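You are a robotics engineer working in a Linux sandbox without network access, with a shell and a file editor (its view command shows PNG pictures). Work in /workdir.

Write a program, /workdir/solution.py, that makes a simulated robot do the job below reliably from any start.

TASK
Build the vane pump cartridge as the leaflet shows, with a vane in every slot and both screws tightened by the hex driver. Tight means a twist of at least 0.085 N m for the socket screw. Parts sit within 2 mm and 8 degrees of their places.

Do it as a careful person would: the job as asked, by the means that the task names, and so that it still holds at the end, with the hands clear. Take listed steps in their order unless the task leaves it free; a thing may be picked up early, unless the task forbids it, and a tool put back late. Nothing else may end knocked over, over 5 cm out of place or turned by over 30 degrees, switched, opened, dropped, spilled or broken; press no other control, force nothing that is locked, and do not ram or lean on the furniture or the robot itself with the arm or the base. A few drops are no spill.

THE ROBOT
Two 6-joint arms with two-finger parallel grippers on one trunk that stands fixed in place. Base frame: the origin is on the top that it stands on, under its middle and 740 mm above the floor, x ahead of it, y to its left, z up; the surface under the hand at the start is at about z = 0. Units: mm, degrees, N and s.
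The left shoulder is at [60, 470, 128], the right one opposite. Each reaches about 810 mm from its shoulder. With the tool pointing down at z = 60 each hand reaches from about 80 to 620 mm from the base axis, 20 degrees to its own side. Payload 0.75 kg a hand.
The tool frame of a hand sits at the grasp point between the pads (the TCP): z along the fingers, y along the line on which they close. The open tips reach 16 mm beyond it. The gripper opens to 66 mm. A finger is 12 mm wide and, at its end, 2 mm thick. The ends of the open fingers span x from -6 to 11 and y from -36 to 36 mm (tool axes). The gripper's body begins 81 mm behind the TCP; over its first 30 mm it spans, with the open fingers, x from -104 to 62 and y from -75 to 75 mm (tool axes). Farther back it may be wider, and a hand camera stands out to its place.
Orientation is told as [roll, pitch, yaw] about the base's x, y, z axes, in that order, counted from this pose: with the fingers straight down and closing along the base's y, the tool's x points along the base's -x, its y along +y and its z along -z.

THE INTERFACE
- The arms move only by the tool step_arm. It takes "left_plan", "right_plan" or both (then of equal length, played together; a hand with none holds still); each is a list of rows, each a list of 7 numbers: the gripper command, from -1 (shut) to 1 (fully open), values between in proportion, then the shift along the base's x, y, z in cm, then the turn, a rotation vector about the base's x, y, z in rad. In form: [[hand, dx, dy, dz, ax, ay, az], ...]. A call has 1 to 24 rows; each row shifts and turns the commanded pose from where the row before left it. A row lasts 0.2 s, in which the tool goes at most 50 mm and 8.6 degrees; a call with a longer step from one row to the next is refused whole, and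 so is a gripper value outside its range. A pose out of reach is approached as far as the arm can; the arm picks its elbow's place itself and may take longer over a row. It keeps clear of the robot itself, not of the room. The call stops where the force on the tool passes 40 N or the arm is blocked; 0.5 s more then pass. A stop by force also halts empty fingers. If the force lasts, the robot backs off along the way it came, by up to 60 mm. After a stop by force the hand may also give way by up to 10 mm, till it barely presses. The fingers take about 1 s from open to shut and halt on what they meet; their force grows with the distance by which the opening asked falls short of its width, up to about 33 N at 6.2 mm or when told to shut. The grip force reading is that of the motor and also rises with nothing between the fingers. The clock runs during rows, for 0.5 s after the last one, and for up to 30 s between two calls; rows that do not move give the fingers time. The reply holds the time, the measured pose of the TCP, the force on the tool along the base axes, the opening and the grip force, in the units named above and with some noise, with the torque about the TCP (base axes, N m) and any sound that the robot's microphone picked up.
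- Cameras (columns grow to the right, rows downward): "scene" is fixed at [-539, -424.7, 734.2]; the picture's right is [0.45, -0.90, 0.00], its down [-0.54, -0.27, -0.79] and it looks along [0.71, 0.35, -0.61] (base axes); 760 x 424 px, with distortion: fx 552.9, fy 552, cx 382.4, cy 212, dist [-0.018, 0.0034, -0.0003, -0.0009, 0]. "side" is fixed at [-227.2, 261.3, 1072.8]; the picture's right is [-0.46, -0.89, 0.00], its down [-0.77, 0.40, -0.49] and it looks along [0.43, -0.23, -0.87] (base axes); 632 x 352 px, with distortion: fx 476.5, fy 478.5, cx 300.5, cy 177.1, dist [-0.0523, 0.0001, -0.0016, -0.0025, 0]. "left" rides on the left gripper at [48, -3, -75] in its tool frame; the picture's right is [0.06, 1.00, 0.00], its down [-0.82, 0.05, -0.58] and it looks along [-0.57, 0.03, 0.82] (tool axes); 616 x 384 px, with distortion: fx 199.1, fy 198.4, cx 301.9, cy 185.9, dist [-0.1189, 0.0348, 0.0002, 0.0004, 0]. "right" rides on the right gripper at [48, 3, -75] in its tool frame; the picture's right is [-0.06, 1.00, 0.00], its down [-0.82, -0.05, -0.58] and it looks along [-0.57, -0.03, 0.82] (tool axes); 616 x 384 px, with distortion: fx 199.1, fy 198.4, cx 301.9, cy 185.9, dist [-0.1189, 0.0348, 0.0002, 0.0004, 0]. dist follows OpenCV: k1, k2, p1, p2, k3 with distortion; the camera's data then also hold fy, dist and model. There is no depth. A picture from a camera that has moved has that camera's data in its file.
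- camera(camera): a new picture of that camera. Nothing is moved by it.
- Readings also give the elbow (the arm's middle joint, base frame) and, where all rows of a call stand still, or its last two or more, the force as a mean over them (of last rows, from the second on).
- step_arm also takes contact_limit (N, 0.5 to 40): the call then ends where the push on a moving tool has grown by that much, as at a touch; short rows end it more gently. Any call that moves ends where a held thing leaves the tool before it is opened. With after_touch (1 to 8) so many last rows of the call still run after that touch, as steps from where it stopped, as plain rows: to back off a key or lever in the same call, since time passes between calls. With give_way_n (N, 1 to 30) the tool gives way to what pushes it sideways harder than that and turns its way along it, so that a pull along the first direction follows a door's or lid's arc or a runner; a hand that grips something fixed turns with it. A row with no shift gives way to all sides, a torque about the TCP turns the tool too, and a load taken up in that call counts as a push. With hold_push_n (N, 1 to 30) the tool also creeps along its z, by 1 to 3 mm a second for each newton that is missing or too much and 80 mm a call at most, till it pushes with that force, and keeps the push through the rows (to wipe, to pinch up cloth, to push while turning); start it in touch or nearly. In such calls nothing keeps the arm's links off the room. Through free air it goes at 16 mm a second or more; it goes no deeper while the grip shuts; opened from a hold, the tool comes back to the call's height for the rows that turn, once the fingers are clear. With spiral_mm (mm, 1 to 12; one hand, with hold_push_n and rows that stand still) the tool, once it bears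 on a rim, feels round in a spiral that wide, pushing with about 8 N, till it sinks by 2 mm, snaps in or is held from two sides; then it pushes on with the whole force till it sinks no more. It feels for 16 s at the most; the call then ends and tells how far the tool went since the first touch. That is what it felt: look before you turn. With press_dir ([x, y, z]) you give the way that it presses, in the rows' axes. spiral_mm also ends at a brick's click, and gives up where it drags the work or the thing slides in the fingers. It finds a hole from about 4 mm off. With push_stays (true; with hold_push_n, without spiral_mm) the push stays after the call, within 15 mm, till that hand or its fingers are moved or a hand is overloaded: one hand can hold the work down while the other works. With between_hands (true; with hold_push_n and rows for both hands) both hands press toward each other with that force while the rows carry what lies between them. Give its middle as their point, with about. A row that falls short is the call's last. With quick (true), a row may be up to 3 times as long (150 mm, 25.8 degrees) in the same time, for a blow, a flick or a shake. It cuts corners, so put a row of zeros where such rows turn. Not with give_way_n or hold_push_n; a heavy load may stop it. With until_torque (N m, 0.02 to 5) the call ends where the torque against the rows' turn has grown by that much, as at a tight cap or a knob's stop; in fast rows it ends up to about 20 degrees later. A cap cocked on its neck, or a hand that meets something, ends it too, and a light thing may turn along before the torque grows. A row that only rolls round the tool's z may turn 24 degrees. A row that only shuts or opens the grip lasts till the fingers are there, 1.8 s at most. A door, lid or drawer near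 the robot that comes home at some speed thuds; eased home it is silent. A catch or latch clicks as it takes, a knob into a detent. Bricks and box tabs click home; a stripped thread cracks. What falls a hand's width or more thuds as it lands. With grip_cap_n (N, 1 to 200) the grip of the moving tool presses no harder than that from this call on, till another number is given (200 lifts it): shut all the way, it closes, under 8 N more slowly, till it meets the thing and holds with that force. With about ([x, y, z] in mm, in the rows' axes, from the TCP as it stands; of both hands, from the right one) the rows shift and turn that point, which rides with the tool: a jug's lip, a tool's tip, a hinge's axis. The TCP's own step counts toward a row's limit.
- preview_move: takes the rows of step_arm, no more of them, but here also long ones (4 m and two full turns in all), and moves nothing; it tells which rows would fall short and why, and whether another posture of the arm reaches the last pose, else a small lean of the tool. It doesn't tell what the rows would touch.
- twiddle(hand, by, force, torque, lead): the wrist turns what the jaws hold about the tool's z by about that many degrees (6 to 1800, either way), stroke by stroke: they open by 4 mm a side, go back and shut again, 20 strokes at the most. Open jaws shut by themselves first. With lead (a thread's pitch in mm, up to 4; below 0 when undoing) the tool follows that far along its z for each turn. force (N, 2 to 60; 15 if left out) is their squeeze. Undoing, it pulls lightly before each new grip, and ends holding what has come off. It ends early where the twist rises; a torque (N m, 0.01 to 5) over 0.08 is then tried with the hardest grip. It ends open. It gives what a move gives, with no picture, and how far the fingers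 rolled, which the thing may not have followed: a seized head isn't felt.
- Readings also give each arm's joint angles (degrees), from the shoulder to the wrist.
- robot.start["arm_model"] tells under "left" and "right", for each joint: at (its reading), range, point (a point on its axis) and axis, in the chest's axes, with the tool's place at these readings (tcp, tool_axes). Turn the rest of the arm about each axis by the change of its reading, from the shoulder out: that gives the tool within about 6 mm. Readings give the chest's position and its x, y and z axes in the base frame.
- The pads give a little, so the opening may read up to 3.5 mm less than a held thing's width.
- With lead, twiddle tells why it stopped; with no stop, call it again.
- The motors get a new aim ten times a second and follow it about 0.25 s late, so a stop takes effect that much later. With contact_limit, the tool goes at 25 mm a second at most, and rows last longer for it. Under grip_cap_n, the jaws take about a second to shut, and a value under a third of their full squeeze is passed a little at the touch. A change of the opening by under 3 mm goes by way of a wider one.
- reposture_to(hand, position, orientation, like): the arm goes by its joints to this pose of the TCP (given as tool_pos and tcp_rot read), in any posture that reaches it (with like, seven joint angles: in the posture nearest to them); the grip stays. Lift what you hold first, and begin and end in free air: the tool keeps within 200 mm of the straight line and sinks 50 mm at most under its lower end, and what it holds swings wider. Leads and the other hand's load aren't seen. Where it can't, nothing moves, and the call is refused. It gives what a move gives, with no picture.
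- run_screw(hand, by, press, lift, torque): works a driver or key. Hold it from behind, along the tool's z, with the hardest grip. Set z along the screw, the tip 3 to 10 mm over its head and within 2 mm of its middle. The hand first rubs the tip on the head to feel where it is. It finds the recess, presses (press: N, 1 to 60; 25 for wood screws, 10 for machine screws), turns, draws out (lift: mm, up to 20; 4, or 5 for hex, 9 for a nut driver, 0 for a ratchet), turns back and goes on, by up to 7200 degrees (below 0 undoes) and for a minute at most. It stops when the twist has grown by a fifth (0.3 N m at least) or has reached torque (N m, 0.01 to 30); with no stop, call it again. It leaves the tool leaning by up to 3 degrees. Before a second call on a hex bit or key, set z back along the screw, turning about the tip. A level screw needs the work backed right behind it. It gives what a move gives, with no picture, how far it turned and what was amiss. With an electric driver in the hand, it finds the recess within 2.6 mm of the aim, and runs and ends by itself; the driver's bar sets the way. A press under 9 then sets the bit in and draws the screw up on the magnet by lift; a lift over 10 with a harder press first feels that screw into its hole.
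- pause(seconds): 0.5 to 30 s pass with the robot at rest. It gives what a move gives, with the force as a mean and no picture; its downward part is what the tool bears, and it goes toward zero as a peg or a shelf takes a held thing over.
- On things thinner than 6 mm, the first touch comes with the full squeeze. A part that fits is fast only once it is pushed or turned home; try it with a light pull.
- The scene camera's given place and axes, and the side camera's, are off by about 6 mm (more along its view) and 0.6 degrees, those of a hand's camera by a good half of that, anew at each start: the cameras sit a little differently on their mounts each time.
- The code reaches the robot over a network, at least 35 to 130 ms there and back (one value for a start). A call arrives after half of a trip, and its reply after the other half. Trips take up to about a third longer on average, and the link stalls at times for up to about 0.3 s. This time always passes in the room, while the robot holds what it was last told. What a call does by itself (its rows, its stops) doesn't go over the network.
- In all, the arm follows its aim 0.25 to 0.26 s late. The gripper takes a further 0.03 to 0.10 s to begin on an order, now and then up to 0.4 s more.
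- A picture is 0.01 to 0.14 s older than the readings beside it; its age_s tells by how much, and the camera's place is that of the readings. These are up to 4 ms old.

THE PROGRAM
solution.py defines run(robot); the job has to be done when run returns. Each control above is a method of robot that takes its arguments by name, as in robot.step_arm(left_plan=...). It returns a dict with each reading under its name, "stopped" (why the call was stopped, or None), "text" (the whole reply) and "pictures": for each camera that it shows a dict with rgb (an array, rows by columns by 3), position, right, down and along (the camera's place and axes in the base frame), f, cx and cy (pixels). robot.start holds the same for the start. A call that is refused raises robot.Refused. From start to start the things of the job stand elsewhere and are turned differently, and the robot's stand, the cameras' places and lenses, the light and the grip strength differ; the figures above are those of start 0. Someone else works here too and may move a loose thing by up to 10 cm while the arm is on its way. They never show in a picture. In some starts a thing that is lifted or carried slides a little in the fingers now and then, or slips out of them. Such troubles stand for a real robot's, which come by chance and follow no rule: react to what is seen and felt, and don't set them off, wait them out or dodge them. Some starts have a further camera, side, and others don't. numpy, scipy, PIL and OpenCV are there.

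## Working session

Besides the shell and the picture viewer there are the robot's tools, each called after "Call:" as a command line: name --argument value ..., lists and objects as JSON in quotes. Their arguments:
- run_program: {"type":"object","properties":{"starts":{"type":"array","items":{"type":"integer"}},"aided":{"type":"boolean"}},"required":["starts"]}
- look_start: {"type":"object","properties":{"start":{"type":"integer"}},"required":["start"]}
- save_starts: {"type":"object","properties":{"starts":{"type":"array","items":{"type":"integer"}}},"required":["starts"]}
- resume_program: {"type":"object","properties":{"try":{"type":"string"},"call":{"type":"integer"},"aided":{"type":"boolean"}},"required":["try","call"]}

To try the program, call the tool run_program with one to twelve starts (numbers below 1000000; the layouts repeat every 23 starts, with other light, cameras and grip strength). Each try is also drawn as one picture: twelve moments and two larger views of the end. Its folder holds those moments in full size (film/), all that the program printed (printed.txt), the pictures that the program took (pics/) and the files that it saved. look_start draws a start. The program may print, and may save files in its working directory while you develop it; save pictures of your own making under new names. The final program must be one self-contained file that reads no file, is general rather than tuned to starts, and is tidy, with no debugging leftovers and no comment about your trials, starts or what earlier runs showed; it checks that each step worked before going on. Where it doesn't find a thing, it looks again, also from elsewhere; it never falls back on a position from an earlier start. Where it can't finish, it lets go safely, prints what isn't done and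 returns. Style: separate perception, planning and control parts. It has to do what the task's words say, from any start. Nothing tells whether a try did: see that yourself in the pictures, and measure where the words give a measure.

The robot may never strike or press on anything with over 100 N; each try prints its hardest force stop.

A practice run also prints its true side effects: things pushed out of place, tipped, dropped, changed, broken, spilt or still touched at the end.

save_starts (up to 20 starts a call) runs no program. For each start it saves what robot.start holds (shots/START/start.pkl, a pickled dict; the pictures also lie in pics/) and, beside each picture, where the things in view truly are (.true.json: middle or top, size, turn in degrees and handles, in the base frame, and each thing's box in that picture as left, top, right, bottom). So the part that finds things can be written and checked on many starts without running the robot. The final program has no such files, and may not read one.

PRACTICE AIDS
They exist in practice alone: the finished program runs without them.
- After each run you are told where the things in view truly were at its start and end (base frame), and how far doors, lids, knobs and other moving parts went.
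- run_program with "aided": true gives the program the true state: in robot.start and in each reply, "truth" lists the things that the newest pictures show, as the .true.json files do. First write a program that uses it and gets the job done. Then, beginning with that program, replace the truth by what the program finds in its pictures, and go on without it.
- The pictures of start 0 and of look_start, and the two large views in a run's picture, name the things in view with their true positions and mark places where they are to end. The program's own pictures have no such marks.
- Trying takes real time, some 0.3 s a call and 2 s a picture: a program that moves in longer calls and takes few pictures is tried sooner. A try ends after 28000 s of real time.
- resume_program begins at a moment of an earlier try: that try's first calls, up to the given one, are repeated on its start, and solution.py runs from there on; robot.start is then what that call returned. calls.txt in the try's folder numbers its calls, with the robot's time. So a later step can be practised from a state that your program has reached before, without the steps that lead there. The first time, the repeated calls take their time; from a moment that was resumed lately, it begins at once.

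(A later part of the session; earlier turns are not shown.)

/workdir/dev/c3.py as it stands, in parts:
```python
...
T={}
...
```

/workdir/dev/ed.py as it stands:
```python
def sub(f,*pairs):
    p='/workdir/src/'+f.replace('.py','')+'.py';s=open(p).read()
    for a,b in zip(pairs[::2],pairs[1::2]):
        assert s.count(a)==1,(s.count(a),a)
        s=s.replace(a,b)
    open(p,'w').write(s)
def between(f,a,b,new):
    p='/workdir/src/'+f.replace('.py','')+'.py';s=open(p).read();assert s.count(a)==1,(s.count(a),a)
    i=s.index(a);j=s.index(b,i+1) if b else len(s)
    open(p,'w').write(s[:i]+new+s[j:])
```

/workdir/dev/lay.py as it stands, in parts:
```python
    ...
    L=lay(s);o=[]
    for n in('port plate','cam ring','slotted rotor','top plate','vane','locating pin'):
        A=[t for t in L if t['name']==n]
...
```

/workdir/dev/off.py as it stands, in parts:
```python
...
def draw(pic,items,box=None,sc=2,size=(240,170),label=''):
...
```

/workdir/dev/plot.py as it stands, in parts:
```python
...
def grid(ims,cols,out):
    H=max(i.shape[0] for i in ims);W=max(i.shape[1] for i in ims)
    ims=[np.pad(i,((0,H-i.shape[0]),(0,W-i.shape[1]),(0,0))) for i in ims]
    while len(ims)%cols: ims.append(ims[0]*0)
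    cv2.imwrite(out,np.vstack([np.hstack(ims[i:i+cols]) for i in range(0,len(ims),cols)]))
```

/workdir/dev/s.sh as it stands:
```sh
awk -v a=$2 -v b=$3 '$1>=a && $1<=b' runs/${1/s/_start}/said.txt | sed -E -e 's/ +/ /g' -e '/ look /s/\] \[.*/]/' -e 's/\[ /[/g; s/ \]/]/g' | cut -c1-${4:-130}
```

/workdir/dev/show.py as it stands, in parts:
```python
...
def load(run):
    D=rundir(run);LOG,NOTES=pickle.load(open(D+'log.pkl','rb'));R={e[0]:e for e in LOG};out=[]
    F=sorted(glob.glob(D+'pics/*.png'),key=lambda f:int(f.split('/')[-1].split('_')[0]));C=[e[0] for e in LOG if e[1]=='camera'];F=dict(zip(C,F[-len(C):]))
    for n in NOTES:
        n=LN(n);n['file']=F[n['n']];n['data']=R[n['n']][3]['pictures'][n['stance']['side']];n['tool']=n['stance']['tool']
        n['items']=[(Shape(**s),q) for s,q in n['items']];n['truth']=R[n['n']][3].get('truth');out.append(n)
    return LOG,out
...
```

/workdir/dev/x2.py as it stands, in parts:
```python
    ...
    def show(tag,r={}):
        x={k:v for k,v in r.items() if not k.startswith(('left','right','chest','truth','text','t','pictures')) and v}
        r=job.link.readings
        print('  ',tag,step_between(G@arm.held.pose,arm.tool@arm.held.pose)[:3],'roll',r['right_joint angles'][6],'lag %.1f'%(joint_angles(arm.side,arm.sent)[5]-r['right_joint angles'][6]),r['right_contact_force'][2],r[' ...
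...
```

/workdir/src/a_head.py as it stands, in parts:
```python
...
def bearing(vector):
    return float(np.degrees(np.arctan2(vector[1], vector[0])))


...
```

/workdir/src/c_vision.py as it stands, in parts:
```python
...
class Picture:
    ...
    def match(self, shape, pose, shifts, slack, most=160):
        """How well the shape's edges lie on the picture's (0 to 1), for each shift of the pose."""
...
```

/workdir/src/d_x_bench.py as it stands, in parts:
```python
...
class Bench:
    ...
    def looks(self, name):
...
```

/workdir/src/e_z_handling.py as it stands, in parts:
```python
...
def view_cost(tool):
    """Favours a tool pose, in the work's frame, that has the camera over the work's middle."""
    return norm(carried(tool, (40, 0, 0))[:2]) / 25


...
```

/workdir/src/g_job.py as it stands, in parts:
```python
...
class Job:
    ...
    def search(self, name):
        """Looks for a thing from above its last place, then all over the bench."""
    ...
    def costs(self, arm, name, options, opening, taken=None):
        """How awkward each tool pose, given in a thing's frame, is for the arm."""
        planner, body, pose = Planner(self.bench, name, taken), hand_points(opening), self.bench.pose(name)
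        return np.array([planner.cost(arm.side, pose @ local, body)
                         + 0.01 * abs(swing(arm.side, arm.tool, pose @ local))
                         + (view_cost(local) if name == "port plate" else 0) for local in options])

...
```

```bash
cd /workdir && python3 dev/show.py 042s85 n=59,61 box=230,130,370,260 sc=5 cols=2; bash dev/s.sh 042s85 1 62 260 | grep -v settled; cat dev/c0.py; cat src/z_dev.py
```

```text
 12 == step 1 find the parts t 15.1
 31 find screw block 0.79 (273, 295, array([203.06, -183.9 , -3.42]), array([-0.06, 0.02]), -55)
 31 look screw block 263 297 [-1.54 -8.28 -7.74 -1.4 -0.6 -0.97]
 31 look screw block 251 280 [1.84 1.74 1.66 0.36 -0.44 -0.]
 31 look screw block 232 262 [2.58 -0.03 -1.11 0.21 -1.57 -0.14]
 31 find vane block 0.8 (254, 258, array([33.26, -172.54, -4.74]), array([-0.02, 0.01]), 88)
 31 look vane block 155 197 [5.65 -2.94 -2.07 0.1 -0.26 1.2]
 31 find port plate 0.79 (275, 302, array([133.71, 32.68, -6.12]), array([-0.03, 0.02]), 70)
 31 look port plate 247 298 [5.41 -2.28 -2.81 0.4 -0.57 -0.94]
 31 look port plate 243 285 [0.46 1.43 3.36 -0.07 -0.01 0.05]
 31 look port plate 273 279 [-0.18 1.06 4.26 0.48 0.08 -0.35]
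 31 look port plate 248 285 [-0.79 0.46 -0.71 -0.19 -0.02 0.23]
 31 look port plate 251 283 [1.49 0.56 0.88 0.2 0.03 -0.27]
 31 find cam ring 0.72 (241, 288, array([5.72, 134. , -14.92]), array([-0.02, 0.02]), 114)
 31 look cam ring 256 325 [0.28 -0.33 -2.98 -0.07 -0.68 0.68]
 31 look cam ring 206 270 [0.19 -0.08 -2.29 -0.2 -0.04 -0.22]
 31 find rotor 0.49 (125, 206, array([-66.04, 293.26, -17.84]), array([-0.1 , 0.01]), 2)
 31 find top plate 0.58 (172, 250, array([13.25, 303.8 , -4.72]), array([-0.01, 0.06]), 0)
 31 look top plate 190 283 [-1.09 2.07 1.14 0.46 -0.14 -0.8]
 31 look top plate 139 281 [1.66 2.46 -1.46 -0.06 0.23 -0.95]
 31 == step 2 stand the port plate in reach t 42.6
 31 spot [125.6 35.97] [150. 20.]
 31 TAKE port plate left 9 2
 35 look port plate 222 260 [0.98 -2.63 3.01 -0.55 -0.74 -1.18]
 37 look port plate 211 259 [-0.5 -0.36 0.09 0.27 -0.37 -0.01]
 41 gripped 15.2 32.3 [-0.26 0.62 -1.25 -0.16 0. 0.13]
 48 lowered 45 18.1 29.1 [0.7, 1.1, 16.3]
 54 look port plate 221 283 [0.27 -1.85 0.67 0.18 0.07 0.16]
 54 == step 3 fit pin 1 of 2 t 109.5
 54 TAKE pin right 2 0
 59 look screw block 106 125 [3.75 3.07 -5.81 1.36 -0.42 0.56]
 61 look screw block 92 116 [0.91 0.81 -0.89 0.11 0.11 -0.14]
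# collect after-step pictures
exec(open('/workdir/dev/j1.py').read().split("if __name__==")[0].replace('.split("if __name__")[0])','.split("if __"+"name__")[0])'))
KINDS=[(k,n) for k,c in LEAFLET for n in range(c)]
def after_steps(run):
    LOG,N=load(run);out=[]
    for k in range(3,24):
        try: job,_,n0=state(run,k)
        except Exception as e: continue
        b=job.bench
        cnt=sum(len(v) for v in b.built.values())
        ns=[n for n in N if n['n']==n0 and n['tag']=='port plate']
        if ns and cnt and (not out or out[-1][0]!=cnt): out.append((cnt,ns[-1],b))
    return out
import pickle, base64, traceback, zlib, time, io
np.set_printoptions(suppress=True, precision=2, linewidth=250)
BIAS = {}; DOUBT = []; DROP = {}; LOG = []; NOTES = []; SAID = []
def say(*a):
    SAID.append('%4d ' % REC.n + ' '.join(map(str, a)))
class Rec:
    def __init__(s, r): s.r = r; s.start = r.start; s.Refused = r.Refused; s.n = 0; s.truth = []
    def __getattr__(s, name):
        def f(**k):
            r = getattr(s.r, name)(**k); s.n += 1
            q = {a: v for a, v in r.items() if a != 'text'}; s.truth = r.get('truth', [])
            q['pictures'] = {c: {a: v for a, v in d.items() if a != 'rgb'} for c, d in r.get('pictures', {}).items()}
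            LOG.append((s.n, name, k, q))
            bad = {a: v for a, v in r.items() if v and not a.startswith(('left_', 'right_', 'chest', 'left joints', 'right joints', 'stopped ', 'stops so')) and a not in ('t', 'text', 'truth', 'pictures', 'taken')}
            if bad: say('   !!', bad)
            return r
        return f
def sabotage(job, arm, kind):
    if DROP.get(kind):
        arm.follow([upright(*DROP[kind].pop(0)) @ arm.aim]); p = arm.tool @ arm.held.pose; arm.grip(min(66, arm.opening + 12)); raise Dropped(kind, p)
def screws(): return [(int(t['centre'][2]), int(t['yaw'])) for t in REC.truth if t['name'] in ('port plate', 'socket screw')]
def note(picture, items, tag=''):
    NOTES.append(dict(n=picture.n, tag=tag, stance=vars(picture.stance), camera=picture.camera, free=zlib.compress(np.packbits(picture.free).tobytes()), opening=picture.opening,
        held=getattr(picture, 'held', None), items=[(vars(s), p) for s, p in items]))
_pi = Picture.hide_fingers
def _hf(s, tool, opening): s.n = REC.n; s.opening = opening; _pi(s, tool, opening)
Picture.hide_fingers = _hf
class PK(pickle.Pickler):
    def persistent_id(s, o):
        if isinstance(o, Rec): return 'robot'
        if isinstance(o, type) and globals().get(o.__name__) is o: return o.__name__
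class UNP(pickle.Unpickler):
    def persistent_load(s, i): return REC if i == 'robot' else globals()[i]
def dumps(o):
    b = io.BytesIO(); PK(b).dump(o); return b.getvalue()
def slim(job):
    for k in ('pictures', 'truth', 'text'): job.link.readings.pop(k, None)
def run(robot):
    global REC
    REC = Rec(robot); first = 0; t0 = time.time(); c0 = time.process_time()
    if STATE: job, first, REC.n = UNP(io.BytesIO(zlib.decompress(base64.b64decode(STATE)))).load()
    else: job = Job(REC)
    if STATE: job.__dict__ = {**vars(Job(REC)), **vars(job)}; job.bench.__dict__ = {**vars(Bench()), **vars(job.bench)}
    if STATE:
        for o in job.bench.belief.sightings + list(job.bench.places.values()) + [q.place for q in job.bench.belief.sightings]: o.doubt = o.doubt[[0, -1]]
        if job.place_of_work is None and first > 2: job.place_of_work = job.bench.pose('port plate')
    try:
        i = words = 0; BEFORE(job)
        for i, (words, f) in enumerate(job.steps()):
            if i < first: continue
            if i >= LAST: break
            say('== step', i, words, 't', job.link.readings['t'])
            job.persist(f)
            slim(job); open('state%02d.bin' % (i + 1), 'wb').write(zlib.compress(dumps((job, i + 1, REC.n))))
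        say('== end t', job.link.readings['t']); print('done', REC.n, job.link.readings['t'])
        EXTRA(job)
    except Exception as e: say(traceback.format_exc()); print('FAILED', i, words, REC.n, repr(e))
    print('real %d cpu %d' % (time.time() - t0, time.process_time() - c0))
    open('said.txt', 'w').write('\n'.join(SAID) + '\n')
    pickle.dump((LOG, NOTES), open('log.pkl', 'wb'))
def EXTRA(job): pass
def BEFORE(job): pass
```

View /workdir/v/a.png

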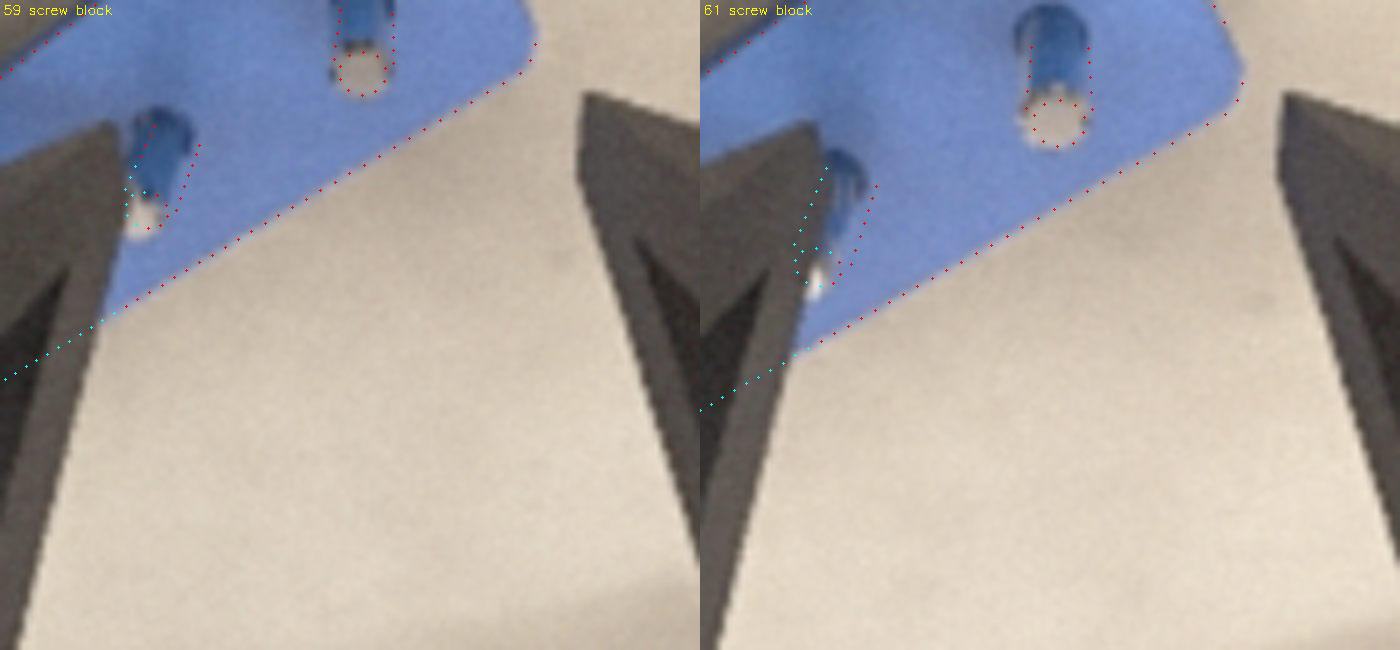

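```bash
cd /workdir && cat dev/z1.py; cat dev/j1.py | head -70; ls runs | sed 's/_start.*//' | uniq -c | tail -15; nproc
```

```text
import re,glob,sys,numpy as np
np.set_printoptions(suppress=True,precision=1,linewidth=200)
A=[]
for d in sorted(glob.glob(f'/workdir/runs/{sys.argv[1]}_start*')):
    st=0
    for l in open(d+'/said.txt'):
        m=re.search('== step (\d+)',l)
        if m: st=int(m[1])
        m=re.match(r'\s*(\d+)\s+look ([a-z ]+) (\d+) (\d+) \[(.*)\] \[(.*)\]',l)
        if m and st>1:
            e=np.array(m[5].split(),float);s=np.array(m[6].split(),float);sh=int(m[3])/(int(m[4])+5)
            A.append(np.r_[e,s,sh])
            if sh<.55 or (abs(e/s)>3.5).any(): print(d[-2:],st,m[1],m[2],'%.2f'%sh,e,s)
A=np.array(A);ok=A[:,12]>.55
for lo,hi in ((0,.7),(.7,1.2),(1.2,2),(2,9)):
    B=A[ok&(A[:,8]>=lo)&(A[:,8]<hi)];print(lo,hi,len(B),np.sqrt(((B[:,:6]/B[:,6:12])**2).mean(0)),abs(B[:,:6]).max(0))
exec(open('/workdir/dev/show.py').read().split("if __name__")[0])
import io
class UNP(pickle.Unpickler):
    def persistent_load(s,i): return None if i=='robot' else globals()[i]
def state(run,k): return UNP(io.BytesIO(zlib.decompress(open(rundir(run)+'state%02d.bin'%k,'rb').read()))).load()
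if __name__=='__main__':
    run,k,side,lo,hi=sys.argv[1],int(sys.argv[2]),sys.argv[3],int(sys.argv[4]),int(sys.argv[5])
    job,_,n0=state(run,k);sent=job.arms[side].sent;LOG,N=load(run)
    for n,name,a,r in LOG:
        if n<=n0 or side+'_plan' not in a: continue
        for row in a[side+'_plan']: sent=nudged(sent,np.r_[np.array(row[1:4])*10,np.degrees(row[4:])])
        if lo<=n<=hi:
            T=toolof(r,side);q=joint_angles(side,T)
            print(n,len(a[side+'_plan']),T[:3,3].round(1),q.round(1),'cmd-q',(joint_angles(side,sent)-q).round(2),'dz %.1f'%(sent[2,3]-T[2,3]),r[side+'_contact_force'])
      8 027
      1 028
      1 029
      1 030
     12 031
     12 032
      1 033
     12 035
      1 036
      1 037
      1 038
     12 039
      1 040
      1 041
     12 042
2
```

```bash
cd /workdir && cat src/a_head.py | sed -n 1,226p; cat src/e_plan.py
```

```text
"""Builds the vane pump cartridge with two arms.

The leaflet's order is: port plate, two pins, rotor, cam ring, ten vanes, top
plate, two screws. The hex driver then tightens the screws and is put back.

PERCEPTION  fits edge models of the parts to the pictures of the hand cameras
            and learns from each fit how far the arms' readings are off.
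PLANNING    picks hands, grips and ways that are in reach and clear.
CONTROL     brings the soft arms to a pose by their readings, grips and presses.
THE JOB     takes the steps in order and checks each one before the next.

Lengths are in mm, angles in degrees; a pose is a 4 x 4 matrix.
"""
import itertools
from collections import Counter
from contextlib import suppress
from dataclasses import dataclass, field, replace
from functools import cached_property, partial

import cv2
import numpy as np
from numpy.linalg import inv, norm
from scipy.linalg import solve_triangular
from scipy.spatial.transform import Rotation


class Trouble(Exception):
    """The job cannot be finished."""


class Setback(Exception):
    """An attempt at a step failed; the step can be tried again."""


class Lost(Setback):
    """The named thing is not where it was."""


class Dropped(Setback):
    """The thing in the hand has left the fingers."""


# ============================================================================
# GEOMETRY
# ============================================================================

UP = np.array([0.0, 0.0, 1.0])
DOWN = np.diag([-1.0, 1.0, -1.0, 1.0])  # the tool's axes with the fingers straight down


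def frame(position=(0, 0, 0), turn=(0, 0, 0)):
    """The pose with this position and rotation vector."""
    pose = np.eye(4)
    pose[:3, :3] = cv2.Rodrigues(np.radians(np.array(turn, float)))[0]
    pose[:3, 3] = position
    return pose


def upright(x=0.0, y=0.0, z=0.0, yaw=0.0):
    return frame((x, y, z), (0, 0, yaw))


def nudged(pose, step):
    """The pose shifted by step[:3] and turned about its own origin by step[3:], in outer axes."""
    result = frame(pose[:3, 3] + step[:3], step[3:])
    result[:3, :3] = result[:3, :3] @ pose[:3, :3]
    return result


def step_between(start, end):
    """The step that nudges one pose into the other."""
    turn = Rotation.from_matrix(end[:3, :3] @ start[:3, :3].T).as_rotvec(degrees=True)
    return np.r_[end[:3, 3] - start[:3, 3], turn]


def apart(pose, other, shift, turn):
    """Tells whether two poses differ by more than a level shift or a turn about the vertical."""
    step = step_between(pose, other)
    return norm(step[:2]) > shift or abs(step[5]) > turn


def offset(pose, other):
    """How far two poses of a disc differ in place and in tilt, as a length."""
    return norm((pose - other)[:3, 2:] * (DISC_RADIUS, 1))


def raised(pose, height):
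    return upright(z=height) @ pose


def turned(pose, yaw):
    return nudged(pose, np.r_[0, 0, 0, 0, 0, yaw])


def carried(pose, points):
    """Points given in the pose's frame, in the outer frame."""
    return np.asarray(points) @ pose[:3, :3].T + pose[:3, 3]


def polar(radius, angle):
    angle = np.radians(angle)
    return np.stack([radius * np.cos(angle), radius * np.sin(angle)], -1)


def bearing(vector):
    return float(np.degrees(np.arctan2(vector[1], vector[0])))


def yaw_of(pose):
    return bearing(pose[:, 0])


def flattened(pose):
    """The pose standing upright on the bench."""
    return upright(*pose[:2, 3], 0, yaw_of(pose))


def wrapped(angle, period=360.0):
    return (angle + period / 2) % period - period / 2


def symmetric_range(half, step):
    count = int(half / step)
    return step * np.arange(-count, count + 1)


def box_points(xs, ys, zs, step):
    axes = [np.linspace(low, high, 2 + int((high - low) / step)) for low, high in (xs, ys, zs)]
    points = np.array(list(itertools.product(*axes)))
    return points[((points == points[0]) | (points == points[-1])).any(1)]


def cylinder_points(radius, foot, top):
    return np.vstack([np.c_[polar(radius, np.arange(0, 360, 20)), np.full(18, z)] for z in (foot, top)])


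# ============================================================================
# THE PARTS (each in its own frame: origin under its middle, z up)
# ============================================================================

DISC_RADIUS = 42.0
PORT_HEIGHT, SHAFT_RADIUS, SHAFT_TOP = 14.0, 8.0, 32.0
ROTOR_RADIUS, RING_HEIGHT = 23.45, 20.0
BORE_RADIUS, BORE_OVAL = 25.5, 1.5
FLANGE_HEIGHT, HUB_RADIUS, HUB_TOP = 10.0, 17.75, 23.0
RING_TOP = PORT_HEIGHT + RING_HEIGHT
STACK_TOP = RING_TOP + FLANGE_HEIGHT
PIN_HOLES = polar(34.3, np.array([45.0, 225.0]))
SCREW_HOLES = polar(34.3, np.array([120.0, 300.0]))
SLOT_ANGLES = 36.0 * np.arange(10)

PIN_RADIUS, PIN_LENGTH = 4.0, 40.0
VANE_WIDTH, VANE_THICKNESS, VANE_HEIGHT = 11.0, 3.0, 20.0
SCREW_LENGTH, SHANK_LENGTH, SHANK_RADIUS, HEAD_RADIUS = 42.0, 36.0, 3.0, 5.0
DRIVER_LENGTH, BIT_LENGTH, BIT_RADIUS, HANDLE_RADIUS = 134.0, 62.0, 2.8, 12.0

SOCKET_FLOOR = 4.0  # pins, vanes, screws and the driver stand this high in their holes
TRAY_SIZE, BLOCK_SIZE = (170.0, 72.0, 10.0), (210.0, 45.0, 18.0)
VANE_SOCKETS = [upright(34.0 * i, y, SOCKET_FLOOR, 90) for y in (-21, 21) for i in range(-2, 3)]
PIN_SOCKETS = [upright(x, 0, SOCKET_FLOOR) for x in (-85, -47)]
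SCREW_SOCKETS = [upright(x, 0, SOCKET_FLOOR) for x in (-9, 29)]
DRIVER_SOCKET = upright(85, 0, SOCKET_FLOOR)
COLLAR_RADIUS, COLLAR_TOP = 8.4, 34.0

BODIES = {  # convex pieces that hold each part
    "port plate": [cylinder_points(DISC_RADIUS + 0.7, 0, PORT_HEIGHT)],
    "pin": [cylinder_points(PIN_RADIUS, 0, PIN_LENGTH)],
    "rotor": [cylinder_points(ROTOR_RADIUS + 0.5, 0, RING_HEIGHT)],
    "cam ring": [cylinder_points(DISC_RADIUS + 0.7, 0, RING_HEIGHT)],
    "vane": [box_points((-VANE_WIDTH / 2, VANE_WIDTH / 2), (-VANE_THICKNESS / 2, VANE_THICKNESS / 2),
                        (0, VANE_HEIGHT), 30)],
    "top plate": [cylinder_points(DISC_RADIUS + 0.7, 0, FLANGE_HEIGHT),
                  cylinder_points(HUB_RADIUS, FLANGE_HEIGHT, HUB_TOP)],
    "screw": [cylinder_points(SHANK_RADIUS, 0, SHANK_LENGTH),
              cylinder_points(HEAD_RADIUS, SHANK_LENGTH, SCREW_LENGTH)],
    "hex driver": [cylinder_points(BIT_RADIUS, 0, BIT_LENGTH),
                   cylinder_points(HANDLE_RADIUS, BIT_LENGTH + 4, DRIVER_LENGTH)],
}


# ============================================================================
# THE ARMS' KINEMATICS
# ============================================================================

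SHOULDERS = {"left": np.array([60.0, 470.0, 128.0]), "right": np.array([60.0, -470.0, 128.0])}
UPPER_ARM, ELBOW_OFFSET, FOREARM, HAND_LENGTH = 305.94, 11.31, 300.0, 200.0
JOINT_LOW = np.array([-175.0, -104.0, 2.0, -175.0, -105.0, -175.0])
JOINT_HIGH = np.array([175.0, 70.0, 178.0, 175.0, 126.0, 175.0])
TIP_X, TIP_Z = 3.4, 16.0  # the middle of the fingertips in the tool frame
SQUEEZE_SHIFT = np.array([0, -0.3, 0, 0, 0, 0])  # one finger gives more than the other


def wrist_of(tool):
    return tool[:3, 3] - HAND_LENGTH * tool[:3, 2]


def joint_angles(side, tool):
    """Waist, shoulder, elbow, forearm roll, wrist pitch and wrist roll for a tool pose."""
    wrist = wrist_of(tool) - SHOULDERS[side]
    span = norm(wrist)
    at_shoulder, at_elbow = np.degrees(np.arccos(np.clip(
        [(UPPER_ARM ** 2 + span ** 2 - FOREARM ** 2) / (2 * UPPER_ARM * span),
         (UPPER_ARM ** 2 + FOREARM ** 2 - span ** 2) / (2 * UPPER_ARM * FOREARM)], -1, 1)))
    waist = bearing(wrist)
    shoulder = bearing((wrist[2], norm(wrist[:2]))) - at_shoulder - ELBOW_OFFSET
    elbow = 180 - at_elbow + ELBOW_OFFSET
    hand = (upright(yaw=waist) @ frame(turn=(0, shoulder + elbow - 90, 0))).T @ tool
    return np.array([waist, shoulder, elbow, bearing((-hand[2, 2], hand[1, 2])),
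                     bearing((hand[0, 2], norm(hand[1:3, 2]))), bearing((-hand[0, 0], hand[0, 1]))])


def by_turns(centres, axes, point):
    """How a pose at the point is nudged by a degree about each of the axes, as columns."""
    axes = axes / norm(axes, axis=1, keepdims=True)
    return np.c_[np.radians(np.cross(axes, point - centres)), axes].T


def joint_jacobian(side, tool, point):
    waist, shoulder = joint_angles(side, tool)[:2]
    upper = upright(*SHOULDERS[side], waist) @ frame(turn=(0, shoulder + ELBOW_OFFSET, 0))
    elbow, wrist = carried(upper, (0, 0, UPPER_ARM)), wrist_of(tool)
    axes = np.array([(0, 0, 1), upper[:3, 1], upper[:3, 1], wrist - elbow,
                     np.cross(wrist - elbow, tool[:3, 2]), tool[:3, 2]])
    return by_turns(np.array([SHOULDERS[side], SHOULDERS[side], elbow, wrist, wrist, wrist]), axes, point)


# ============================================================================
# PLANNING: REACH AND ROOM
# Obstacles are upright cylinders (x, y, radius, foot, top).
# ============================================================================

HAND_BODY = np.vstack([box_points((-34, 34), (-75, 75), (-115, -81), 18),
                       box_points((-104, -34), (-25, 25), (-150, -100), 18),
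                       box_points((36, 64), (-16, 16), (-100, -66), 18),
                       box_points((-40, 40), (-40, 40), (-240, -130), 30)])
STAND = np.array([(0, 0, 52, 0, 45), (0, 0, 42, 45, 95)]
                 + [(-0.4 * (z - 70), 0, 26, z, z + 30) for z in range(95, 520, 30)]
                 + [(*shoulder[:2], *size) for shoulder in SHOULDERS.values()
                    for size in ((100, 0, 140), (88, 140, 190))])
NO_WAY = 1000.0  # the cost of a pose that is out of reach


def hand_points(opening):
    fingers = [(x, sign * (opening / 2 + out), TIP_Z - up)
               for up in (0, 6, 12, 20, 30, 42, 56, 70, 84) for sign in (-1, 1)
               for x in (-1.5 - 0.3 * up, TIP_X, 8.2 + 0.2 * up) for out in (0, 2 + 0.45 * up)]
    return np.vstack([HAND_BODY, fingers])


def clearance(points, obstacles):
    """The least distance between any of the points and any of the obstacles."""
    x, y, radius, foot, top = np.transpose(obstacles)[:, :, None]
    beside = np.hypot(points[:, 0] - x, points[:, 1] - y) - radius
    return float(np.maximum(beside, np.maximum(points[:, 2] - top, foot - points[:, 2])).min())


def stretch(side, tool):
    """The distance from shoulder to wrist, as a share of the longest possible."""
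    return norm(wrist_of(tool) - SHOULDERS[side]) / (UPPER_ARM + FOREARM)


def joint_room(side, tool):
    angles = joint_angles(side, tool)
    return float(np.minimum(angles - JOINT_LOW, JOINT_HIGH - angles).min())


def swing(side, start, end):
    """The turn about the vertical between two tool poses, the way that the wrist can roll."""
    change = joint_angles(side, end) - joint_angles(side, start)
    by_joints = change[0] - change[5]
    return by_joints + wrapped(bearing(end[:, 1]) - bearing(start[:, 1]) - by_joints)


def glide(side, start, end, stride, turn_stride=7.5):
    """Even steps from one tool pose to the other, without the first."""
    yaw = swing(side, start, end)
    step = step_between(start, turned(end, -yaw))
    count = int(max(norm(step[:3]) / stride, (abs(yaw) + norm(step[3:])) / turn_stride)) + 1
    return [turned(nudged(start, step * share), yaw * share) for share in np.arange(1, count + 1) / count]


def eased(side, start, end):
    """A step, cut finer where the arm is nearly straight and its elbow would have to hurry."""
    near, far = sorted(stretch(side, tool) for tool in (start, end))
    count = int((far - near) * (UPPER_ARM + FOREARM) / max(6.0, 75 * (1 - far ** 2))) + 1
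    return [nudged(start, step_between(start, end) * part / count) for part in range(1, count)] + [end]


def bulk(bench, name, worked_on):
    """A thing as obstacles in its own frame; of the thing worked on, only what stands out."""
    def posts(sockets, radius, length):
        return [(*socket[:2, 3], radius, 0, socket[2, 3] + length) for socket in sockets]

    if name == "screw block":
        driver = posts(bench.stock["hex driver"], HANDLE_RADIUS + 1, DRIVER_LENGTH)
        return driver if worked_on else (
            driver + [(x, 0, 24, 0, BLOCK_SIZE[2]) for x in range(-85, 86, 34)]
            + posts([DRIVER_SOCKET], COLLAR_RADIUS, COLLAR_TOP)
            + posts(bench.stock["pin"] + bench.stock["screw"], HEAD_RADIUS, SCREW_LENGTH))
    pins = posts(bench.built["pin"], PIN_RADIUS, PIN_LENGTH - 1)
    if worked_on:
        return pins if name == "port plate" else []
    if name == "vane block":
        return posts(VANE_SOCKETS, 18, VANE_HEIGHT)
    if name == "port plate":
        layers = {"rotor": (ROTOR_RADIUS, 0, RING_TOP), "cam ring": (DISC_RADIUS, 0, RING_TOP),
                  "top plate": (DISC_RADIUS, 0, RING_TOP + HUB_TOP)}
        return (pins + [(0, 0, DISC_RADIUS, 0, PORT_HEIGHT), (0, 0, SHAFT_RADIUS, 0, SHAFT_TOP)]
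                + [(0, 0, *layer) for kind, layer in layers.items() if bench.built[kind]])
    return [(0, 0, DISC_SIZES[name], 0, HUB_TOP + DISC_SIZES[name] * norm(bench.pose(name)[:2, 2]))]


def in_reach(side, tool, most=0.985):
    """The pose, drawn toward the shoulder as far as need be."""
    inward = polar(3, bearing(SHOULDERS[side] - tool[:3, 3]))
    for _ in range(100):
        if stretch(side, tool) > most:
            tool = upright(*inward) @ tool
    return tool


class Planner:
    """Judges poses and finds ways among the things on the bench.

    Beyond the span of the things along x, room is left for a leaflet that leans away.
    """

    def __init__(self, bench, *worked_on):
        poses = {name: bench.pose(name) for name in bench.places}
        obstacles = [drum for name, pose in poses.items()
                     for drum in Shape(drums=bulk(bench, name, name in worked_on)).at(pose).drums]
        along_x = [0, 260] + [pose[0, 3] for pose in poses.values()] + [drum[0] for drum in obstacles]
        self.obstacles = np.vstack([STAND, np.reshape(obstacles, (-1, 5))])
        self.span = (min(along_x) - 60, max(along_x) + 60)

    def room(self, tool, body):
        points = carried(tool, body)
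        lean = 0.45 * points[:, 2] + 1000 * (points[:, 2] > 285)
        to_ends = np.minimum(points[:, 0] - self.span[0], self.span[1] - points[:, 0]) + lean
        return min(clearance(points, self.obstacles), float(to_ends.min()))

    def cost(self, side, tool, body):
        """How awkward it is to work at a pose and to rise from it; 100 or more is not to be tried."""
        above = raised(tool, 45)
        if stretch(side, above) > 0.985 or min(joint_room(side, tool), joint_room(side, above)) < 8:
            return NO_WAY
        room = min(self.room(tool, body), self.room(above, body))
        body_room = min(self.room(tool, HAND_BODY), self.room(above, HAND_BODY))
        return (100 * (room < 1) + max(0.0, 8 - room) + 0.04 * max(0.0, 32 - body_room) ** 2
                + 200 * max(0.0, stretch(side, tool) - 0.88) + 0.005 * abs(joint_angles(side, tool)[5]))

    def tightness(self, side, tool, body, loaded=False):
        """Zero for a pose that is easy to look from. A loaded arm stalls if it is nearly straight."""
        if stretch(side, raised(tool, 20)) > 0.975 or joint_room(side, tool) < 4 or self.room(tool, body) < 10:
            return 1.0
        return loaded * max(0.0, stretch(side, tool) - 0.9)

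    def way(self, side, start, end, body):
        """Poses to pass: up, across (round an obstacle if need be), and down at the end."""
        low = max(start[2, 3], end[2, 3])
        across = np.r_[polar(1, bearing(end[:, 3] - start[:, 3]) + 90), 0]
        options = sorted(itertools.product((0, 15, 30, 45, 60, 90, 120, 160), (0, 60, -60, 130, -130)),
                         key=lambda option: option[0] + 0.3 * abs(option[1]))
        best_room, best = -np.inf, None
        for rise, detour in options:
            first, last = (raised(pose, low + rise - pose[2, 3]) for pose in (start, end))
            straight = [first] + glide(side, first, last, 25)
            middle = [frame(detour * across) @ straight[len(straight) // 2]] if detour else []
            corners = [in_reach(side, pose) for pose in (first, *middle, last)]
            passed = [pose for a, b in zip(corners, corners[1:]) for pose in glide(side, a, b, 25, 15)]
            room = min(self.room(pose, body) for pose in corners[:1] + passed)
            if room > best_room + 2:
                best_room, best = room, corners + [end]
            if room >= 20:
                break
        return best
```

```bash
cd /workdir && cat dev/show.py | head -50; cat > dev/h9.py <<'E'
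exec(open('/workdir/dev/show.py').read().split("if __name__")[0])
import re,glob
EXP={'pin':24+10+4.5,'screw':14+21+30+4.5,'vane':24+20+4.5}
out=[]
for d in sorted(sum((glob.glob(f'/workdir/runs/{r}_start*') for r in sys.argv[1].split(',')),[])):
    run=d.split('/')[-1].replace('_start','s')
    LOG,N=load(run);T={n:r.get('truth') for n,_,_,r in LOG}
    kind=None;last=None;looks=[];take=None
    for l in open(d+'/said.txt'):
        m=re.match(r'\s*(\d+)\s+(\S+) ?(.*)',l)
        if not m: continue
        n,w,rest=int(m[1]),m[2],m[3]
        if w=='TAKE': looks=[]
        if w=='look' and 'block' in rest: looks.append(n)
        if w=='INSERT': kind=rest.split()[0] if rest.split()[0] in EXP and looks else None
        if w=='settled': last=(n,np.array(re.search(r'\[(.*)\]',rest)[1].split(),float))
        if w=='lowered' and kind:
            nm={'pin':'locating pin','screw':'socket screw','vane':'vane'}[kind]
            ts=[t for t in T[last[0]] if t['name']==nm]
            if ts:
                t=max(ts,key=lambda t:t['centre'][2]);e=t['centre'][2]+last[1][2]-EXP[kind]
                out.append((run,kind,looks,e))
            kind=None;looks=[]
pickle.dump(out,open('/workdir/dev/h9.pkl','wb'))
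for k in EXP:
    e=np.array([o[3] for o in out if o[1]==k]);print(k,len(e),e.mean().round(2),e.std().round(2),np.percentile(e,[0,2,10,50,90,98,100]).round(1))
    print([(o[0],o[2],round(o[3],1)) for o in out if o[1]==k and abs(o[3]-np.median(e))>2.5])
E
python3 dev/h9.py 031,032,035,039,042
```

```text
exec(open('/workdir/dev/off.py').read())
import zlib,json
def say(*a): 
    if VERB: print(*a)
VERB=1
def note(*a): pass
def rundir(run): return glob.glob(f'/workdir/runs/{run.replace("s","_start") if "_" not in run else run}{"" if "s" in run else "*"}')[0].rstrip('/')+'/'
class LN(dict):
    def __missing__(n,k):
        d=dict(n['data']);d['rgb']=cv2.imread(n['file'])[...,::-1]
        p=Picture(d,n['camera'],Stance(**n['stance']));p.free=np.unpackbits(np.frombuffer(zlib.decompress(n['free']),np.uint8)).reshape(p.free.shape);return p
def load(run):
    D=rundir(run);LOG,NOTES=pickle.load(open(D+'log.pkl','rb'));R={e[0]:e for e in LOG};out=[]
    F=sorted(glob.glob(D+'pics/*.png'),key=lambda f:int(f.split('/')[-1].split('_')[0]));C=[e[0] for e in LOG if e[1]=='camera'];F=dict(zip(C,F[-len(C):]))
    for n in NOTES:
        n=LN(n);n['file']=F[n['n']];n['data']=R[n['n']][3]['pictures'][n['stance']['side']];n['tool']=n['stance']['tool']
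        n['items']=[(Shape(**s),q) for s,q in n['items']];n['truth']=R[n['n']][3].get('truth');out.append(n)
    return LOG,out
if __name__=='__main__':
    o=dict(a.split('=') for a in sys.argv[2:]);LOG,N=load(sys.argv[1])
    lo,hi=map(int,o.get('r','0,99999').split(','));N=[n for n in N if lo<=n['n']<=hi]
    if 'n' in o: N=[n for n in N if str(n['n']) in o['n'].split(',')]
    box=tuple(map(int,o.get('box','185,20,425,220').split(',')))
    grid([draw(n['pic'],n['items'] if 'raw' not in o else [],box,float(o.get('sc',1.5)),label=str(n['n'])+' '+n['tag']) for n in N[:int(o.get('max',16))]],int(o.get('cols',4)))
pin 119 -0.08 0.99 [-1.8 -1.1 -0.7 -0.2  0.4  3.8  5.6]
[('031s37', [57, 59], np.float64(5.1)), ('032s37', [59, 61], np.float64(5.6)), ('042s85', [59, 61], np.float64(5.6))]
screw 28 -2.16 6.42 [-35.3 -17.9  -1.8  -0.9  -0.1   0.5   0.8]
[('039s75', [545], np.float64(-35.3))]
vane 581 -0.75 0.72 [-2.8 -2.4 -1.5 -0.7 -0.1  0.5  4.8]
[('031s37', [281], np.float64(2.1)), ('031s38', [247], np.float64(4.7)), ('032s23', [194], np.float64(4.8)), ('032s23', [485], np.float64(4.8))]
```

```bash
cd /workdir && cat > dev/h10.py <<'E'
exec(open('/workdir/dev/show.py').read().split("if __name__")[0])
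out=pickle.load(open('/workdir/dev/h9.pkl','rb'))
A=[];ims=[];last=None
for run,kind,looks,e in out:
    if kind!='pin' and e<2: continue
    if run!=last: LOG,N=load(run);last=run
    n=[n for n in N if n['n']==looks[-1]][0]
    loc=inv(n['items'][0][1])@n['tool']
    if kind=='pin': A.append((round(loc[0,3]),round(abs(bearing(loc[:,0]))),e))
    if e>2: ims.append(draw(n['pic'],n['items'],(150,0,460,260),1.3,label=f'{run} {n["n"]} {e:.1f}'))
A=np.array(A)
for lo,hi in((-100,-66),(-66,0)):
  for a in range(0,181,30):
    B=A[(A[:,0]>lo)&(A[:,0]<=hi)&(abs(A[:,1]-a)<15)];print(lo,a,len(B),np.sort(B[:,2]).round(1))
grid(ims,4)
E
python3 dev/h10.py
```

```text
-100 0 5 [-0.7 -0.6 -0.2 -0.1  0. ]
-100 30 2 [-1.8 -1.1]
-100 60 9 [-0.8 -0.7 -0.6 -0.4 -0.2 -0.2 -0.2  0.1  0.2]
-100 90 23 [-0.6 -0.6 -0.5 -0.4 -0.4 -0.3 -0.3 -0.3 -0.3 -0.2 -0.1 -0.1 -0.1 -0.  -0.   0.   0.   0.1  0.1  0.2  0.4  0.4  0.7]
-100 120 17 [-1.1 -0.5 -0.5 -0.2 -0.2 -0.2 -0.1 -0.1 -0.  -0.   0.   0.1  0.2  0.4  5.1  5.6  5.6]
-100 150 4 [-0.7 -0.6 -0.3  0.2]
-100 180 0 []
-66 0 9 [-1.1 -1.  -0.9 -0.9 -0.8 -0.5 -0.5 -0.5 -0.3]
-66 30 19 [-0.8 -0.6 -0.6 -0.5 -0.5 -0.3 -0.2 -0.2 -0.1 -0.   0.1  0.1  0.1  0.2  0.2  0.4  0.5  0.6  1.5]
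-66 60 7 [-0.7 -0.5 -0.4 -0.3 -0.2 -0.2 -0.2]
-66 90 0 []
-66 120 24 [-1.2 -0.7 -0.6 -0.6 -0.6 -0.6 -0.6 -0.5 -0.5 -0.4 -0.2  0.   0.   0.   0.1  0.2  0.2  0.3  0.3  0.4  0.4  0.5  0.5  0.5]
-66 150 0 []
-66 180 0 []
```

View /workdir/v/a.png

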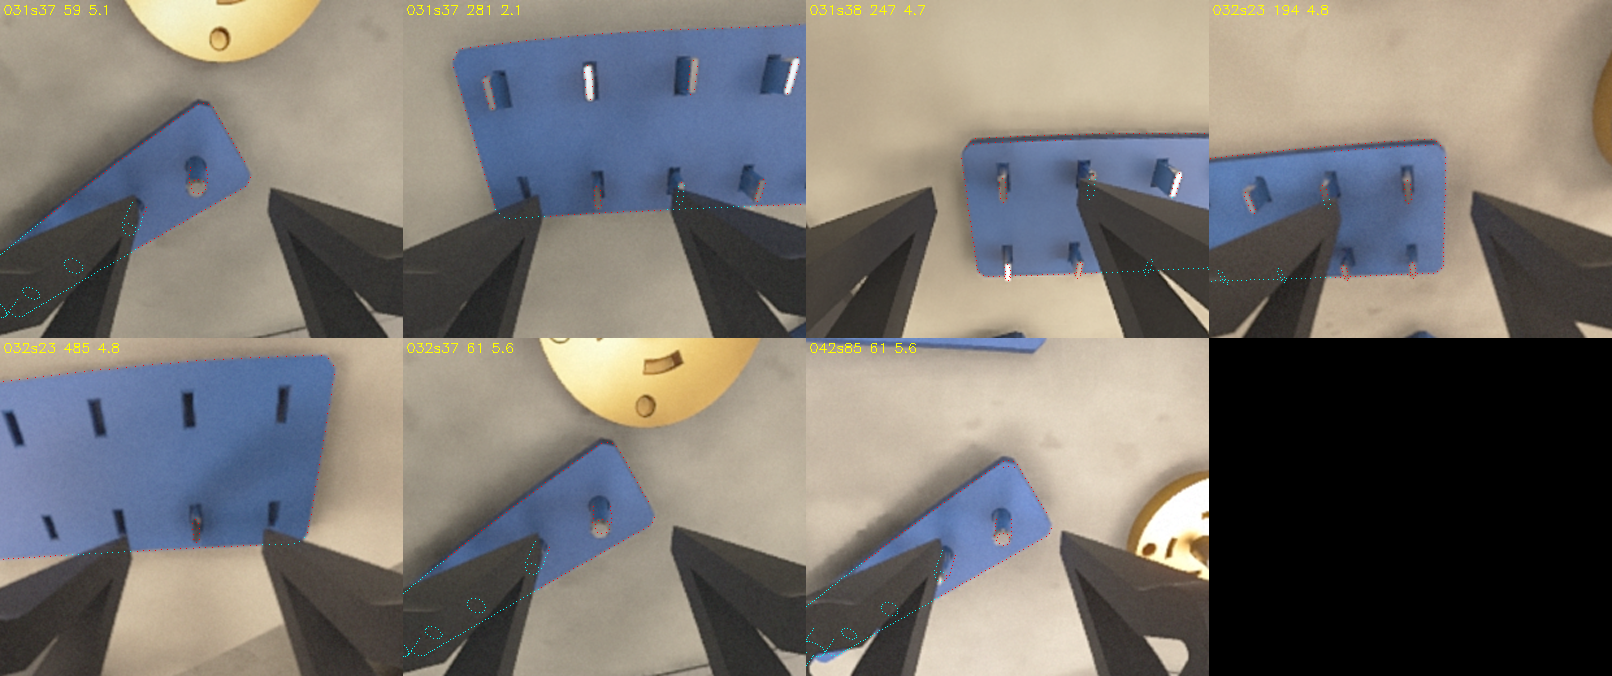

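```bash
cd /workdir && cp -r src dev/src_042 && python3 - <<'E'
exec(open('dev/ed.py').read())
sub('g_job','''(view_cost(local) if name == "port plate" else 0) for local in options])''','''view_cost(local) * (name in ("port plate", "screw block")) for local in options])''')
E
bash dev/s.sh 042s83 425 510 200
```

```text
 428 settled 4 [0.22 -0.2 -0.17 -0.28 0.01 0.14]
 431 lowered 14.7 14.9 15.6 [1.2, 1.9, 4.4]
 435 settled 1 [0.22 0.38 2.55 0.05 0.07 0.07]
 436 look port plate 276 322 [0.29 0.12 0.4 0.14 -0.02 -0.06]
 436 spin -1.4 140 189 [-0.74 -0.07]
 436 == step 17 fit top plate 1 of 1 t 667.3
 436 TAKE top plate left 7 8
 438 settled 0 [0.51 -1.88 -0.04 -0.54 -0.64 0.34]
 439 look top plate 214 260 [-0.18 -0.79 0.34 0.37 -0.01 0.]
 440 settled 1 [0.19 0.35 0.08 0. -0.09 -0.46]
 441 look top plate 204 254 [0.29 -0.07 -0.18 0.11 -0.02 0.12]
 442 settled 1 [0.58 0. -0.55 -0.02 -0.33 0.15]
 443 settled 1 [-0.17 -0.01 0.44 -0. 0.1 0.03]
 444 gripped 35.7 30.8 [-0.06 0.11 -0.73 0. -0.1 0.07]
 445 INSERT top plate 8
 447 settled 1 [1.59 1.82 -2.43 -0.09 -0.17 0.03]
 448 held top plate 157 208 [0.1 0.2 0.21 0.49 0.18 0.6]
 448 look port plate 148 181 [0.94 1.41 0.23 -0.08 0. 0.01]
 448 spin -1.5 99 109 [-0.79 0.03]
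 449 !! {'stopped': 'stopped in row 3 (left hand): the force on the tool passed its limit at 40 N (the readings are from after the stop); the commanded pose is now the measured one'}
 450 UNSETTLED 0 [2.42 3.09 -2.12 -0.02 -0.23 0.02]
 451 held top plate 165 208 [-0.08 -0.06 0.11 -0.17 -0.16 -0.31]
 451 look port plate 124 139 [-0.08 0.14 -0.21 -0.18 0.11 0.19]
 451 spin -1.6 43 48 [-0.74 -0.09]
 453 !! {'stopped': 'stopped in row 3 (left hand): the force on the tool passed its limit at 40 N (the readings are from after the stop); the commanded pose is now the measured one'}
 454 UNSETTLED 1 [-0.61 3.72 -12.49 1.74 0.31 -0.08]
 455 held top plate 149 207 [-0.03 -0.01 0.02 0.13 0.03 0.45]
 455 look port plate 132 157 [-0.16 -0.14 0.23 -0.06 0.08 0.03]
 455 spin -1.9 68 76 [-0.8 -0.13]
 457 settled 2 [0.28 -1.31 2.37 -0.39 0.04 -0.05]
 465 settled 8 [-0.27 0.68 0.25 0.12 0.05 -0.07]
 468 lowered 14.3 8.5 17.4 [2.2, -13.2, 11.2]
 468 MISSED top plate True
 469 held top plate 165 218 [0.69 0.05 5.59 0.33 1.47 -0.14]
 472 settled 1 [-0.3 -0.32 0.24 -0.1 0.09 0.04]
 478 lowered 45 26.1 34.9 [-6.4, 4.2, 32.0]
 482 settled 1 [0.52 0.06 0.34 0.12 -0.19 0.29]
 483 look top plate 219 279 [0.66 -0.78 0.65 0.34 0.27 -0.58]
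 483 SETBACK the top plate does not go in
 483 TAKE top plate left 7 8
 485 settled 1 [-0.15 1.03 -0.71 -0.22 0.09 0.11]
 486 look top plate 207 259 [-0.36 0.04 -0.53 0.03 -0.08 0.22]
 487 settled 1 [0.4 0.22 0.78 0.32 0.18 0.16]
 488 settled 1 [-0.07 0.02 -0.42 -0.01 -0.11 0.24]
 489 gripped 35.7 31.2 [-0.41 0.27 -0.48 0.01 0.11 0.16]
 490 INSERT top plate 8
 492 !! {'stopped': 'stopped in row 10 (left hand): the force on the tool passed its limit at 40 N (the readings are from after the stop); the commanded pose is now the measured one'}
 493 UNSETTLED 0 [58.85 -26.83 4.3 -1.03 0.21 -0.87]
 494 held top plate 155 208 [0.45 0.31 -0.32 0.09 0.06 0.8]
 494 look port plate 123 142 [-0.37 -0.15 -0.26 -0.19 0.14 0.25]
 494 spin -2.0 48 53 [-0.86 -0.24]
 497 UNSETTLED 3 [0.03 -0.08 5.55 -0.25 -0.07 0.11]
 498 held top plate 162 208 [0.06 -0. -0.12 -0.05 0.14 -0.08]
 498 look port plate 145 195 [-0.14 0.23 0.09 -0.09 -0.12 -0.3]
 498 spin -1.8 108 117 [-0.87 -0.21]
 499 settled 1 [-0.87 -0.43 1.91 -0.21 0.01 -0.17]
 500 held top plate 156 208 [-0.04 -0.06 0.05 0.04 -0.05 0.14]
 500 look port plate 143 196 [-0.06 -0.11 -0.18 0.08 -0.04 -0.05]
 500 spin -1.7 109 116 [-0.9 -0.19]
 502 settled 2 [1.25 0.88 -3.77 0.2 0.03 0.1]
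 503 settled 1 [-0.05 -0.11 -1.05 -0.08 0.15 -0.12]
 507 lowered 15.5 14.8 19.6 [1.6, -7.1, 5.8]
 508 held top plate 153 208 [0.16 0.06 0.13 -0.11 0.57 -0.63]
```

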